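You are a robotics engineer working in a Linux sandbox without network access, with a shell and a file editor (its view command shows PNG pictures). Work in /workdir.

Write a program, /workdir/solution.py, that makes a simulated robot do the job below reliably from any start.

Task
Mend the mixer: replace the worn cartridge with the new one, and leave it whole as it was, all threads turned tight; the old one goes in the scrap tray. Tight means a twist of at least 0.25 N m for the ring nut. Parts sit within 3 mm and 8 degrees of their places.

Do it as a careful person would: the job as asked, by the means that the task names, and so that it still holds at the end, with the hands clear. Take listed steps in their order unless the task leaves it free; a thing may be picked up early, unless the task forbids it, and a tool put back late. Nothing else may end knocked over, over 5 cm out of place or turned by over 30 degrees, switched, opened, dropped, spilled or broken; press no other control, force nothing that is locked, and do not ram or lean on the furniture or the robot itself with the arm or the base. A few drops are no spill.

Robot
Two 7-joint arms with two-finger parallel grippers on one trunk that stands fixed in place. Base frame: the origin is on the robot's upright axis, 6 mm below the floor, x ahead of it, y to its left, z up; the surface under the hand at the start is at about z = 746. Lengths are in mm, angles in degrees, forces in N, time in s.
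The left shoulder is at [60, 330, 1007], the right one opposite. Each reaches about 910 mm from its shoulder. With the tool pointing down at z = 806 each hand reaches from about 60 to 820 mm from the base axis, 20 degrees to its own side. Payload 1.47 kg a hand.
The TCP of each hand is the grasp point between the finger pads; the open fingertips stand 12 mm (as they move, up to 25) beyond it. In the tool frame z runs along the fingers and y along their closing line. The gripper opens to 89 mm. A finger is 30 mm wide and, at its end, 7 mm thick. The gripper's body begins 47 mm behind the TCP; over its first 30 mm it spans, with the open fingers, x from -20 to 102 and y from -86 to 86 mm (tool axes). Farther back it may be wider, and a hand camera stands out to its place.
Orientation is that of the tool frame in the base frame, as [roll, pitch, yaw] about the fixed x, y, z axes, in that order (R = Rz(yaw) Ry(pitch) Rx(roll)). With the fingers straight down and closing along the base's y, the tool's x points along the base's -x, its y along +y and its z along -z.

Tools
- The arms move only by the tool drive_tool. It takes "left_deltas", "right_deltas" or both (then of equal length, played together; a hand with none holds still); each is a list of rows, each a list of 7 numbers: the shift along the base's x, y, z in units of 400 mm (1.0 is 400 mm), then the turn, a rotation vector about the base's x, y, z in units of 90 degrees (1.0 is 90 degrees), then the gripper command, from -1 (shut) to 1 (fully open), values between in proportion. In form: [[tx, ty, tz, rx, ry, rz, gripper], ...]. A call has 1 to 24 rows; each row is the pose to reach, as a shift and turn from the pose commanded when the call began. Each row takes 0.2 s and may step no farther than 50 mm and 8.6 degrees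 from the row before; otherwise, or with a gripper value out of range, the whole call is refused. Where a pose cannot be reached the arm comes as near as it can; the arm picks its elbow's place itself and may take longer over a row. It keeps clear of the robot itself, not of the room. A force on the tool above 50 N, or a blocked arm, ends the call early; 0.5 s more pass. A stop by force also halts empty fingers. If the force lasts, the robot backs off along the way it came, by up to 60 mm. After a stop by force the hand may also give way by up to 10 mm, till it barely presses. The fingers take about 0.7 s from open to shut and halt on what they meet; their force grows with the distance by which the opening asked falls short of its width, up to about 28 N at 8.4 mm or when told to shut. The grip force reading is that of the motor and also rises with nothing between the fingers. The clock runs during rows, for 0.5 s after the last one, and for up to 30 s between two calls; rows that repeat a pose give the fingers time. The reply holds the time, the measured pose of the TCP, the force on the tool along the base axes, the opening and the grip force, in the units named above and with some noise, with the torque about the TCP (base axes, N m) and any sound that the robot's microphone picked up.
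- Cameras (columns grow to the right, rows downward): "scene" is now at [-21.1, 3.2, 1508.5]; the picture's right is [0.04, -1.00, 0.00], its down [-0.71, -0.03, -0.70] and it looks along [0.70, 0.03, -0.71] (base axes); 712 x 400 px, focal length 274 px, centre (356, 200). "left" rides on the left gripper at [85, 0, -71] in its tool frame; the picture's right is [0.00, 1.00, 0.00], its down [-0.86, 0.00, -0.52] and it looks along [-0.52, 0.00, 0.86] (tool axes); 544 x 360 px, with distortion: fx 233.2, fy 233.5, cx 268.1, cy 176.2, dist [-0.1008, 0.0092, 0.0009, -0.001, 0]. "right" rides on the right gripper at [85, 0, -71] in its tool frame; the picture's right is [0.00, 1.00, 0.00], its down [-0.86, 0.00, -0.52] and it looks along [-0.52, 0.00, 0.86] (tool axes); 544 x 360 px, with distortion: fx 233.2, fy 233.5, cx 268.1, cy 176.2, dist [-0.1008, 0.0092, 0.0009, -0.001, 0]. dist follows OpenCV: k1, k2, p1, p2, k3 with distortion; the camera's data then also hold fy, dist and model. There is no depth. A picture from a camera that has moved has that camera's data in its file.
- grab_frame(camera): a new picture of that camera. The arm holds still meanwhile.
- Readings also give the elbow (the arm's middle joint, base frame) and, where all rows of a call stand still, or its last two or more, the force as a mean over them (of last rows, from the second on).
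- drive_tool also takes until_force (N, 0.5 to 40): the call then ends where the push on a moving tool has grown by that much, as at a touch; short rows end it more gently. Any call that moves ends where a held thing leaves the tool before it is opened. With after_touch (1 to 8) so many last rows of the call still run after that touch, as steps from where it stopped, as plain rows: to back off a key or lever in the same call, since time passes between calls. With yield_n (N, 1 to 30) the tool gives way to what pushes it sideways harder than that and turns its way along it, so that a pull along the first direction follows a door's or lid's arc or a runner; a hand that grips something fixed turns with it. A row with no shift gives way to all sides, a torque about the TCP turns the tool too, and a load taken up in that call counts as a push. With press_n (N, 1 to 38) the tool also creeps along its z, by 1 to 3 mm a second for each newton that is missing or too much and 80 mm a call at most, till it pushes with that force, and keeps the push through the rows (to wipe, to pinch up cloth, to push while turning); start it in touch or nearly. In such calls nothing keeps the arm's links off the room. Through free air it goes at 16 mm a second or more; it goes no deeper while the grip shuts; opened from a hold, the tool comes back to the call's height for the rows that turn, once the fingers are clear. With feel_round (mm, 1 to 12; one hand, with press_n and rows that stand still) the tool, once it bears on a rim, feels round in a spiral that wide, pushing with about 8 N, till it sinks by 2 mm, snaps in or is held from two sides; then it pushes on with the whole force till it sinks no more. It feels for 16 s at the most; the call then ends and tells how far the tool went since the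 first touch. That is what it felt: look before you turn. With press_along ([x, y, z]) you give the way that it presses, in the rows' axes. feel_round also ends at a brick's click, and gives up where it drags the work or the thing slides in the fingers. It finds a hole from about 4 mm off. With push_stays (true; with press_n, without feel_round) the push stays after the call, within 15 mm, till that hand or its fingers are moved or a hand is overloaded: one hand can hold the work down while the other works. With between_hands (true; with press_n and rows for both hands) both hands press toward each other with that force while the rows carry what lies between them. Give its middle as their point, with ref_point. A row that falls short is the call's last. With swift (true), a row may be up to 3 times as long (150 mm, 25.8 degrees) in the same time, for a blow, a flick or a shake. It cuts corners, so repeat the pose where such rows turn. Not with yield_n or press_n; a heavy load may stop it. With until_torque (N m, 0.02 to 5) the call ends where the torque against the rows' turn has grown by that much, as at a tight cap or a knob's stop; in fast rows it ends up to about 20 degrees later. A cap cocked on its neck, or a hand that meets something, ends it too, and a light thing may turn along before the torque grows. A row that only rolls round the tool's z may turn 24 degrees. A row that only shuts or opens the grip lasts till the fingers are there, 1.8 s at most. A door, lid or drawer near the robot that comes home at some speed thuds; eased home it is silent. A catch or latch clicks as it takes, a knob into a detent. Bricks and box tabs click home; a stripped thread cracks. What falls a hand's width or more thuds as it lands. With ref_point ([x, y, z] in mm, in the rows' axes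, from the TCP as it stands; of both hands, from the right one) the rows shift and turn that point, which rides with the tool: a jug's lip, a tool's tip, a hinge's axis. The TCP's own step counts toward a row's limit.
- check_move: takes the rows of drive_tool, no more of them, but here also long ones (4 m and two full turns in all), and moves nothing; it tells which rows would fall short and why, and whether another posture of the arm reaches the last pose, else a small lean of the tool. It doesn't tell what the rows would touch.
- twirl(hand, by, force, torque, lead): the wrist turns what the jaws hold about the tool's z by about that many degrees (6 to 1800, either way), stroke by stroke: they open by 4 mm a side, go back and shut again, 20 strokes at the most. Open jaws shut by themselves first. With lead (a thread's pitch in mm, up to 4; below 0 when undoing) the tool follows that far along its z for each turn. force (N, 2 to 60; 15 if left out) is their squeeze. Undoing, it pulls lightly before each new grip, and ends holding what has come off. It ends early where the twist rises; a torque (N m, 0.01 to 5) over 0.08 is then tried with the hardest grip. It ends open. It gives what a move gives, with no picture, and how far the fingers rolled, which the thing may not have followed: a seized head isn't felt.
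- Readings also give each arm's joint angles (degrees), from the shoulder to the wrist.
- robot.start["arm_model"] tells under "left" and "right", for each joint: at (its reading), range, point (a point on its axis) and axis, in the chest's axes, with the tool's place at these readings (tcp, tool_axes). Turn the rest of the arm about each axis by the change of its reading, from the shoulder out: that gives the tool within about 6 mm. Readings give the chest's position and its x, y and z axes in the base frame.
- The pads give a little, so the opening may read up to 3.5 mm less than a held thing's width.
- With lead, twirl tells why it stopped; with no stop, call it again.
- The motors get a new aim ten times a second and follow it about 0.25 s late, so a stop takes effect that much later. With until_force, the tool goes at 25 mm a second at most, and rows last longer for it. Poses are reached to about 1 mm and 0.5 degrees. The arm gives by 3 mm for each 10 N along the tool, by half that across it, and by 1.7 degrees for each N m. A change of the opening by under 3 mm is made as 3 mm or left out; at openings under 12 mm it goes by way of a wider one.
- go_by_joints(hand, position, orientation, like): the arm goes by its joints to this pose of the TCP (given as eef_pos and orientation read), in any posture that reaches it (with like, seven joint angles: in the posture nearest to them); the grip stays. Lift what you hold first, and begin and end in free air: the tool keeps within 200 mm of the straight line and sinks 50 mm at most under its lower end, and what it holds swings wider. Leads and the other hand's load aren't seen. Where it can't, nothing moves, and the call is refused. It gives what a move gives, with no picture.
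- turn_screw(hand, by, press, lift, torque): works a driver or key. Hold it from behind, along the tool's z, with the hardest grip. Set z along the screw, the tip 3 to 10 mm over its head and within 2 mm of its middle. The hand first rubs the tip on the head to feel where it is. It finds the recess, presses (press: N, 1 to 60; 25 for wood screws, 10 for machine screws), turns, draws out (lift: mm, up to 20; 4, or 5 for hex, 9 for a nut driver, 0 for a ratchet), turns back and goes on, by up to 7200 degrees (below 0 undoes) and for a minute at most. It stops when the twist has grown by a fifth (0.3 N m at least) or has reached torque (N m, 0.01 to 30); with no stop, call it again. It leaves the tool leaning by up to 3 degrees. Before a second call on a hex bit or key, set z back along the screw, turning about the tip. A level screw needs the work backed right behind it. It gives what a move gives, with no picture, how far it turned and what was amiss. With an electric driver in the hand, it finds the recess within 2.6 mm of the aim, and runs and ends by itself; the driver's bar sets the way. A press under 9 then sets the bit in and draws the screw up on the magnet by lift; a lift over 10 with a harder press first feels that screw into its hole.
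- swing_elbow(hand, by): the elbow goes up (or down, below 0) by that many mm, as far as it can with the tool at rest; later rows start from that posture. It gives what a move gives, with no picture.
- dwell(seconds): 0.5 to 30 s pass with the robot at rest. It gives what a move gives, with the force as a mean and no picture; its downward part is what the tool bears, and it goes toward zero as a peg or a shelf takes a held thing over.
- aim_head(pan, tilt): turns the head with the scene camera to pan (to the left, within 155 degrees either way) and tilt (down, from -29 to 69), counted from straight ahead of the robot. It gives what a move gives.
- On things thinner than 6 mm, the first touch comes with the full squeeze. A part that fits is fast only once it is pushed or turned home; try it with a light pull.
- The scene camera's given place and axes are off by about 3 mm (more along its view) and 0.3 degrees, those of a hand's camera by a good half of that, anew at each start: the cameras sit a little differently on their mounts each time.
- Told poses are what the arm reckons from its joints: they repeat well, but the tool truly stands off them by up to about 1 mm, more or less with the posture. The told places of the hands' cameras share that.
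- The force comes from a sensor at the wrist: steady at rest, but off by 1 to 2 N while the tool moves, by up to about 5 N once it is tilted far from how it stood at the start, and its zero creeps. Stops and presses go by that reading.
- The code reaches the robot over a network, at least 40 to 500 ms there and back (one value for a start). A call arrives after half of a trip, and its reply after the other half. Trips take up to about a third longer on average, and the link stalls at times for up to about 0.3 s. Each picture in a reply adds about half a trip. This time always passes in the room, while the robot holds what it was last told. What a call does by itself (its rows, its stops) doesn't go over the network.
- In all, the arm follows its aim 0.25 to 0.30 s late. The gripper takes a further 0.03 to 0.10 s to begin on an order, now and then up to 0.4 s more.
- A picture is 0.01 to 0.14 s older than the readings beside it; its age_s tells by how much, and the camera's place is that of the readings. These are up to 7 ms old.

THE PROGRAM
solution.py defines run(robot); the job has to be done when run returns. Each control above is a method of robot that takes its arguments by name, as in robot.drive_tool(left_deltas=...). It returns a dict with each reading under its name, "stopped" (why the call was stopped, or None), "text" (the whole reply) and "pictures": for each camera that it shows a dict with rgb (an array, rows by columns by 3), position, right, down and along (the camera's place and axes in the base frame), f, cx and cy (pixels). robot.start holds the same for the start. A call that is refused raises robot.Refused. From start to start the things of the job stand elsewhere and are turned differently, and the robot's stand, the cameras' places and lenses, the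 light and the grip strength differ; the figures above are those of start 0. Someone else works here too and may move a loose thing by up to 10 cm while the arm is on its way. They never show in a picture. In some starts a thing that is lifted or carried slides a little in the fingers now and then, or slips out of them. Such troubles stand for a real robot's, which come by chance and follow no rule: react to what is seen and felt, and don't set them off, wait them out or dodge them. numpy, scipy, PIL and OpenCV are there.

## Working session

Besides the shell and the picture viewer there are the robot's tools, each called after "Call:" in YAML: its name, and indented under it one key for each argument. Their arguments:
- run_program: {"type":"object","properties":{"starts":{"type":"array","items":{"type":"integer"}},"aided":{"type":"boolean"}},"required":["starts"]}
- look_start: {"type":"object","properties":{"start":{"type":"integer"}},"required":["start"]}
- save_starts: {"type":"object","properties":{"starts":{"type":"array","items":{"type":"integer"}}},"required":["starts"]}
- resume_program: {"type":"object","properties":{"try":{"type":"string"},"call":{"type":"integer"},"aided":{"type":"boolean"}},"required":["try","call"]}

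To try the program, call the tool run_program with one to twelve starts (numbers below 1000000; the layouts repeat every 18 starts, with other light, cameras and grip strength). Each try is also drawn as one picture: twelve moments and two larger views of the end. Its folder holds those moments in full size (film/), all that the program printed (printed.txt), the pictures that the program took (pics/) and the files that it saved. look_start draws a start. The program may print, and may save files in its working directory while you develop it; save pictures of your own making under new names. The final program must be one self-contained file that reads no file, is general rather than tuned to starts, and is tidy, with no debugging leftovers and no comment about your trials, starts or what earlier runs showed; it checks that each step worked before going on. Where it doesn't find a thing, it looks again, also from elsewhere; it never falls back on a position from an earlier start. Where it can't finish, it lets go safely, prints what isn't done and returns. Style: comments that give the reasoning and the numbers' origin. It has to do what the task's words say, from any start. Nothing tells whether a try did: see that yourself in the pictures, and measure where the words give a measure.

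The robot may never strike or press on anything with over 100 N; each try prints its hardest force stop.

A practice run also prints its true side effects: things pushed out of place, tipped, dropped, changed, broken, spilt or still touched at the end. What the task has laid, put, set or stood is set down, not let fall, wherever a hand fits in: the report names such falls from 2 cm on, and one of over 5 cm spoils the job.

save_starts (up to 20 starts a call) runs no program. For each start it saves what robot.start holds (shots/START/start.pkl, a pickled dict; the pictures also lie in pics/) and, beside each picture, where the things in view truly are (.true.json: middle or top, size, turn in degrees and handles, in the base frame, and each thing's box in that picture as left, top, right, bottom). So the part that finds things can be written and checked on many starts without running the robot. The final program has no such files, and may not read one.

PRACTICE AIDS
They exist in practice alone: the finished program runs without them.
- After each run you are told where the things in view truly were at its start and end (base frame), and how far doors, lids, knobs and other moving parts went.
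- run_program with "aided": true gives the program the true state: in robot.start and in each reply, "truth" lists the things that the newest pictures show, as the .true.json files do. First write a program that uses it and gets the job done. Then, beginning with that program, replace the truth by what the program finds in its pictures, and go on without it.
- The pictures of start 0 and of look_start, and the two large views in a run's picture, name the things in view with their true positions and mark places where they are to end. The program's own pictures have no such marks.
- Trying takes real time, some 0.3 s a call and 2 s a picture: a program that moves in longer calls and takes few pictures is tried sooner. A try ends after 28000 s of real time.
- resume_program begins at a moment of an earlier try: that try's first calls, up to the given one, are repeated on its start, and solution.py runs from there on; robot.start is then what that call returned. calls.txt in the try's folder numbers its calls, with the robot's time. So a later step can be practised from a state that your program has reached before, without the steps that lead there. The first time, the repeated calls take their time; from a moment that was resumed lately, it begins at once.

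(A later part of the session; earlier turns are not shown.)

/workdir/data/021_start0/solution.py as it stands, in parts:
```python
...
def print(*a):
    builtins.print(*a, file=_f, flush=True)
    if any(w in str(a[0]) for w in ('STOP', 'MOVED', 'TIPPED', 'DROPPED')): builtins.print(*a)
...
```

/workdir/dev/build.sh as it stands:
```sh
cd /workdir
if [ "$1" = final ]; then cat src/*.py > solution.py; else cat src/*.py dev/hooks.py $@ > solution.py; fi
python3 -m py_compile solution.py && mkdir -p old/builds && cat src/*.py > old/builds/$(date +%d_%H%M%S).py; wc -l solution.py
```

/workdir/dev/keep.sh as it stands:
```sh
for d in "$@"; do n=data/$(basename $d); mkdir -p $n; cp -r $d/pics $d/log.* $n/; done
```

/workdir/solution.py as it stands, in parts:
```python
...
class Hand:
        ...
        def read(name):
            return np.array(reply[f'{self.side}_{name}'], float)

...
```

```bash
cd /workdir; N=40 python3 dev/brief.py 089 | grep -v "strain +1 False" | cut -c1-110 | head -60; grep -h -A1 "passed its limit" data/0[4-9]*/log.txt | grep "strain" | sed 's/  */ /g' | cut -c1-100 | tail -12; echo; grep -h -B1 "press_home lever" data/08[7-9]*/log.txt | grep strain | awk '{for(i=1;i<=NF;i++) if($i=="peak") printf "%s ", $(i+1)}'
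```

```text
== 089_start456 1019 c363 p49  END cpu 181
c317 p44 find lever m0.78 [696 407 731] h143 t0 ERR [ 1 -1 1] yaw -1 tt 0 
== 089_start457  857 c332 p43  END cpu 130
== 089_start458  871 c399 p59  END cpu 137
c264 p36 find stop ring m0.87 [575 229 737] h-177 t0 ERR [0 0 1 ] yaw 133 tt 0 
c268 p38 read_face DROPPED-FACE True m0.67 [576 228 737] h0 t0 ERR [ 0 -1 1] yaw -50 tt 0 
c294 p44 find stop ring m0.81 [572 226 737] h-8 t0 ERR [ 1 -1 1 ] yaw -29 tt 0 
c298 p46 read_face DROPPED-FACE True m0.52 [572 226 737 ] h0 t0 ERR [ 1 -1 1] yaw -21 tt 0 
c389 p57 said: heard: snap |  the force on the tool passed its limit at 50 N 
== 089_start459  697 c325 p39  END cpu 150
== 089_start460  848 c325 p39  END cpu 158
== 089_start461  758 c313 p39  END cpu 127
== 089_start462  949 c398 p55  END cpu 134
c193 p28 find new m0.76 [758 -58 761] h-68 t90 ERR [0 0 1] yaw -90 tt 90 
c217 p32 hand_over sees [-1 -2 0] m0.61
c224 p32 hand_over new 
c317 p46 rise -1.75 score 35 next 8
== 089_start463  847 c344 p43  END cpu 145
c197 p26 rise 1.50 score 65 next 38
== 089_start464  834 c348 p48  END cpu 163
c 70 p14 find dome m0.82 [584 147 730] h-173 t0 ERR [-1 0 -1 ] yaw -35 tt 0 
c141 p19 regard worn m0.75 d[-1 0 6] rot[ 0 4 -2] ERR [-3 2 -6 ] yaw -2 tt 1 
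c152 p23 find worn m0.69 [563 -35 730] h-169 t0 ERR [0 1 -2] yaw 1 tt 0 
== 089_start465  718 c323 p39  END cpu 118
c313 p37 said: heard: snap |  the force on the tool passed its limit at 50 N 
== 089_start466  711 c320 p39  END cpu 105
== 089_start467  741 c343 p43  END cpu 146
 851 c321 p46 strain -1 True n9 gone 0.9 peak 22.9 side 7.2 
 724 c298 p41 strain -1 True n9 gone 1.4 peak 24.3 side 7.9 
 686 c268 p37 strain -1 True n9 gone 1.0 peak 21.7 side 5.9 
1616 c664 p145 strain -1 True n8 gone 1.3 peak 21.9 side 8.0 
1147 c440 p69 strain -1 True n7 gone 1.0 peak 17.6 side 5.8 
1000 c430 p62 strain -1 True n8 gone 1.0 peak 20.7 side 5.6 
 790 c343 p49 strain -1 True n7 gone 1.0 peak 16.1 side 6.2 
 857 c389 p57 strain -1 True n8 gone 1.2 peak 23.1 side 7.6 
 702 c313 p37 strain -1 True n9 gone 1.5 peak 24.8 side 6.6 

21.7 28.2 20.9 19.0 21.3 27.1 27.9 16.1 18.4 24.1 29.5 22.3 28.1 26.7 23.5 24.8 18.8 23.5 28.1 22.4 23.1 20.2 23.1 24.8 22.6 26.5 20.7 24.8 16.8 22.2 
```

```bash
cd /workdir && sh dev/build.sh final; awk 'length>120' solution.py; grep -n "truth\|open(\|print(\|log(" solution.py; cp solution.py old/solution_090.py
```

```text
1732 solution.py
214:        tones = np.log(cv2.GaussianBlur(self.rgb.astype(np.float32), (0, 0), 1.0) + 4)
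1731:        print(f'Stopped: {trouble}. Not done: {"; ".join(job.todo)}.')
```

Call:
run_program:
  starts: [468,469,470,471,472,473,474,475,476,477,478,479]
  aided: false

```text
start 468: the program ran to its end; ended at 733 s after 333 calls; force stops 0; side effects: none; picture: runs/090_start468/film.png
truly, at the start (base frame, mm): new cartridge middle [689.0, -25.0, 781.0], turned 138.0 degrees; dome cover middle [703.0, 111.0, 842.0], turned -91.0 degrees; tap lever middle [673.0, 112.0, 874.0], turned -91.0 degrees; scrap top [674.0, -177.0, 749.0], turned -114.0 degrees
truly, at the end (base frame, mm): dome cover middle [703.0, 111.0, 842.0], turned -89.0 degrees; tap lever middle [673.0, 111.0, 874.0], turned -91.0 degrees; worn cartridge middle [674.0, -178.0, 784.0], turned -118.0 degrees; scrap top [674.0, -177.0, 749.0], turned -114.0 degrees

start 469: the program ran to its end; ended at 688 s after 315 calls; force stops 0; side effects: none; picture: runs/090_start469/film.png
truly, at the start (base frame, mm): new cartridge middle [722.0, -26.0, 779.0], turned 88.0 degrees; dome cover middle [680.0, 137.0, 844.0], turned -88.0 degrees; tap lever middle [649.0, 136.0, 878.0], turned -88.0 degrees; scrap top [611.0, -83.0, 746.0], turned -5.0 degrees; scrap tray middle [611.0, -83.0, 756.0], turned -5.0 degrees
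truly, at the end (base frame, mm): dome cover middle [680.0, 137.0, 844.0], turned -88.0 degrees; tap lever middle [649.0, 136.0, 878.0], turned -88.0 degrees; worn cartridge middle [611.0, -82.0, 783.0], turned -109.0 degrees; scrap top [611.0, -83.0, 746.0], turned -5.0 degrees

start 470: the program ran to its end; ended at 691 s after 310 calls; force stops 0; side effects: none; picture: runs/090_start470/film.png
truly, at the start (base frame, mm): new cartridge middle [693.0, 118.0, 770.0], turned -87.0 degrees; dome cover middle [690.0, 208.0, 830.0], turned -92.0 degrees; tap lever middle [661.0, 209.0, 862.0], turned -92.0 degrees; scrap top [568.0, 48.0, 740.0], turned -85.0 degrees; scrap tray middle [568.0, 48.0, 749.0], turned -85.0 degrees
truly, at the end (base frame, mm): dome cover middle [690.0, 208.0, 830.0], turned -93.0 degrees; tap lever middle [661.0, 210.0, 862.0], turned -93.0 degrees; worn cartridge middle [568.0, 49.0, 774.0], turned -116.0 degrees; scrap top [568.0, 48.0, 740.0], turned -85.0 degrees

start 471: the program ran to its end; ended at 751 s after 343 calls; force stops 0; side effects: none; picture: runs/090_start471/film.png
truly, at the start (base frame, mm): new cartridge middle [642.0, -207.0, 768.0], turned -112.0 degrees; dome cover middle [710.0, 128.0, 831.0], turned -88.0 degrees; tap lever middle [680.0, 127.0, 864.0], turned -88.0 degrees; scrap top [805.0, -190.0, 736.0], turned -76.0 degrees
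truly, at the end (base frame, mm): dome cover middle [710.0, 128.0, 831.0], turned -88.0 degrees; tap lever middle [680.0, 127.0, 864.0], turned -89.0 degrees; worn cartridge middle [806.0, -189.0, 772.0], turned -150.0 degrees; scrap top [805.0, -190.0, 736.0], turned -76.0 degrees

start 472: the program ran to its end; ended at 907 s after 393 calls; force stops 0; side effects: none; picture: runs/090_start472/film.png
truly, at the start (base frame, mm): new cartridge middle [657.0, -19.0, 770.0], turned -110.0 degrees; dome cover middle [717.0, 88.0, 832.0], turned -92.0 degrees; tap lever middle [688.0, 90.0, 864.0], turned -92.0 degrees; scrap top [584.0, -162.0, 739.0], turned 55.0 degrees; scrap tray middle [584.0, -162.0, 748.0], turned 55.0 degrees
truly, at the end (base frame, mm): dome cover middle [717.0, 88.0, 832.0], turned -55.0 degrees; tap lever middle [688.0, 90.0, 864.0], turned -94.0 degrees; worn cartridge middle [584.0, -163.0, 774.0], turned -108.0 degrees; scrap top [584.0, -163.0, 739.0], turned 55.0 degrees

start 473: the program ran to its end; ended at 862 s after 340 calls; force stops 0; side effects: none; picture: runs/090_start473/film.png
truly, at the start (base frame, mm): new cartridge middle [551.0, -18.0, 771.0], turned 152.0 degrees; dome cover middle [676.0, 149.0, 834.0], turned -89.0 degrees; tap lever middle [646.0, 149.0, 867.0], turned -89.0 degrees; scrap top [689.0, -28.0, 739.0], turned 24.0 degrees
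truly, at the end (base frame, mm): dome cover middle [676.0, 149.0, 834.0], turned -92.0 degrees; tap lever middle [646.0, 148.0, 867.0], turned -89.0 degrees; worn cartridge middle [690.0, -27.0, 775.0], turned -109.0 degrees; scrap top [689.0, -28.0, 739.0], turned 24.0 degrees

start 474: the program ran to its end; ended at 725 s after 334 calls; force stops 0; side effects: none; picture: runs/090_start474/film.png
truly, at the start (base frame, mm): new cartridge middle [765.0, 81.0, 765.0], turned 43.0 degrees; dome cover middle [690.0, 224.0, 828.0], turned -91.0 degrees; tap lever middle [661.0, 225.0, 860.0], turned -91.0 degrees; scrap top [531.0, 154.0, 734.0], turned 50.0 degrees; scrap tray middle [531.0, 154.0, 743.0], turned 50.0 degrees
truly, at the end (base frame, mm): dome cover middle [690.0, 224.0, 828.0], turned -92.0 degrees; tap lever middle [661.0, 225.0, 860.0], turned -91.0 degrees; worn cartridge middle [533.0, 156.0, 769.0], turned -99.0 degrees; scrap top [531.0, 154.0, 734.0], turned 50.0 degrees

start 475: the program ran to its end; ended at 848 s after 334 calls; force stops 0; side effects: none; picture: runs/090_start475/film.png
truly, at the start (base frame, mm): new cartridge middle [541.0, 259.0, 769.0], turned 147.0 degrees; dome cover middle [669.0, 238.0, 831.0], turned -87.0 degrees; tap lever middle [639.0, 237.0, 864.0], turned -87.0 degrees; scrap top [510.0, 54.0, 737.0], turned -13.0 degrees; scrap tray middle [510.0, 54.0, 747.0], turned -13.0 degrees
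truly, at the end (base frame, mm): dome cover middle [669.0, 238.0, 831.0], turned -87.0 degrees; tap lever middle [639.0, 237.0, 864.0], turned -87.0 degrees; worn cartridge middle [510.0, 56.0, 773.0], turned -117.0 degrees; scrap top [510.0, 54.0, 737.0], turned -13.0 degrees

start 476: the program ran to its end; ended at 1038 s after 453 calls; force stops 0; side effects: none; picture: runs/090_start476/film.png
truly, at the start (base frame, mm): new cartridge middle [714.0, -126.0, 770.0], turned 112.0 degrees; dome cover middle [669.0, 180.0, 831.0], turned -87.0 degrees; tap lever middle [641.0, 178.0, 862.0], turned -87.0 degrees; scrap top [685.0, 32.0, 740.0], turned -103.0 degrees
truly, at the end (base frame, mm): dome cover middle [669.0, 180.0, 831.0], turned -87.0 degrees; tap lever middle [641.0, 178.0, 862.0], turned -87.0 degrees; worn cartridge middle [686.0, 33.0, 774.0], turned -102.0 degrees; scrap top [685.0, 32.0, 740.0], turned -103.0 degrees

start 477: the program ran to its end; ended at 658 s after 295 calls; force stops 0; side effects: none; picture: runs/090_start477/film.png
truly, at the start (base frame, mm): new cartridge middle [527.0, -64.0, 775.0], turned -45.0 degrees; dome cover middle [723.0, 163.0, 840.0], turned -92.0 degrees; tap lever middle [693.0, 164.0, 873.0], turned -92.0 degrees; scrap top [692.0, -88.0, 742.0], turned -79.0 degrees
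truly, at the end (base frame, mm): dome cover middle [723.0, 163.0, 840.0], turned -91.0 degrees; tap lever middle [693.0, 165.0, 873.0], turned -93.0 degrees; worn cartridge middle [693.0, -86.0, 779.0], turned -108.0 degrees; scrap top [692.0, -88.0, 742.0], turned -79.0 degrees

start 478: the program ran to its end; ended at 724 s after 311 calls; force stops 0; side effects: none; picture: runs/090_start478/film.png
truly, at the start (base frame, mm): new cartridge middle [722.0, 24.0, 776.0], turned -36.0 degrees; dome cover middle [719.0, 161.0, 840.0], turned -96.0 degrees; tap lever middle [689.0, 164.0, 874.0], turned -96.0 degrees; scrap top [582.0, -149.0, 743.0], turned -124.0 degrees; scrap tray middle [582.0, -149.0, 753.0], turned -124.0 degrees
truly, at the end (base frame, mm): dome cover middle [719.0, 161.0, 840.0], turned -99.0 degrees; tap lever middle [689.0, 164.0, 874.0], turned -96.0 degrees; worn cartridge middle [582.0, -148.0, 780.0], turned -125.0 degrees; scrap top [582.0, -149.0, 743.0], turned -124.0 degrees

start 479: the program ran to its end; ended at 796 s after 320 calls; force stops 0; side effects: none; picture: runs/090_start479/film.png
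truly, at the start (base frame, mm): new cartridge middle [576.0, 206.0, 768.0], turned 123.0 degrees; dome cover middle [703.0, 304.0, 834.0], turned -84.0 degrees; tap lever middle [673.0, 300.0, 867.0], turned -84.0 degrees; scrap top [546.0, 56.0, 735.0], turned -102.0 degrees; scrap tray middle [546.0, 56.0, 745.0], turned -102.0 degrees
truly, at the end (base frame, mm): dome cover middle [703.0, 304.0, 834.0], turned -83.0 degrees; tap lever middle [672.0, 301.0, 867.0], turned -84.0 degrees; worn cartridge middle [544.0, 57.0, 772.0], turned -102.0 degrees; scrap top [546.0, 56.0, 735.0], turned -102.0 degrees
```

```bash
cd /workdir; python3 - <<'EOF'
from PIL import Image, ImageDraw
import glob
ds=sorted(glob.glob('runs/090_*'))
M=Image.new('RGB',(1280,720))
for i,d in enumerate(ds):
    f=sorted(glob.glob(d+'/film/*'))[-1]
    m=Image.open(f).crop((180,110,420,290)).resize((320,240),Image.LANCZOS); ImageDraw.Draw(m).text((4,4),d[-3:],fill='yellow')
    M.paste(m,(i%4*320,i//4*240))
    c=open(d+'/calls.txt').read()
    print(d[-3:], c.count('grab_frame'), c.count('twirl'), repr(open(d+'/printed.txt').read()))
M.save('pics/m.png')
EOF
cmp solution.py runs/090_start479/solution.py && echo same
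```

```text
468 45 4 ''
469 46 3 ''
470 40 3 ''
471 44 3 ''
472 58 4 ''
473 44 4 ''
474 44 4 ''
475 44 4 ''
476 64 4 ''
477 40 3 ''
478 40 4 ''
479 40 4 ''
same
```

View /workdir/pics/m.png

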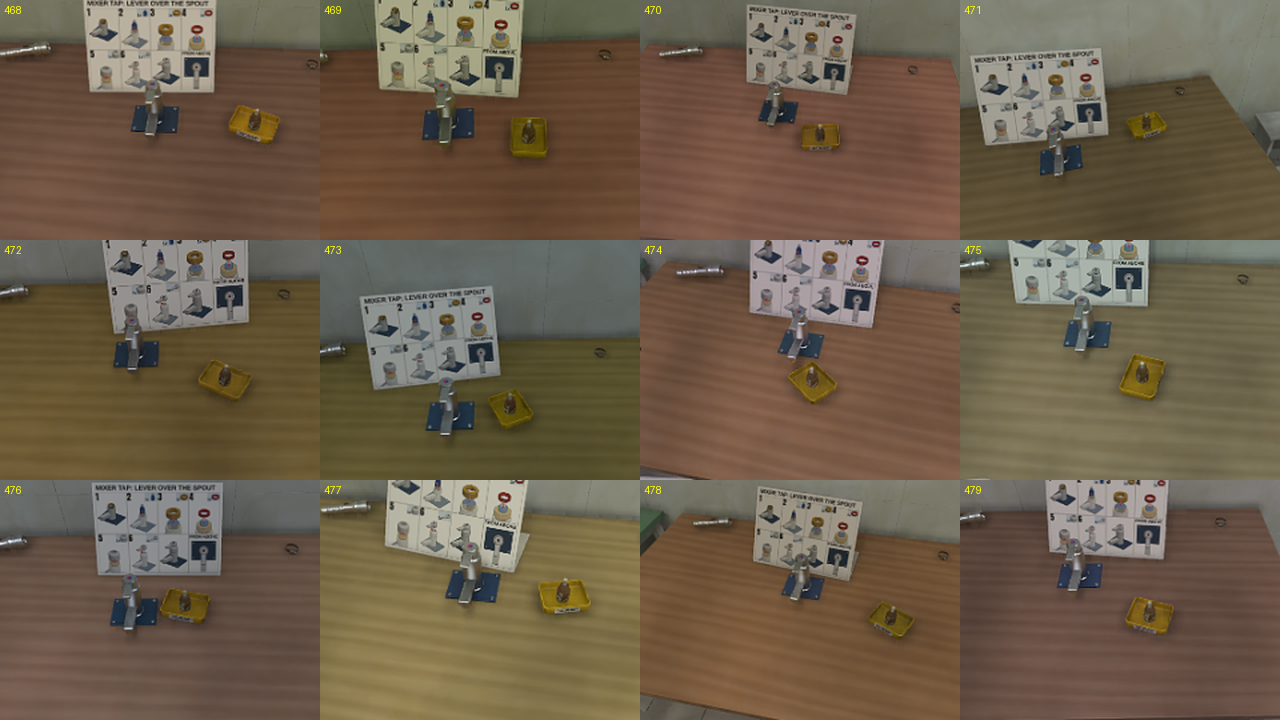

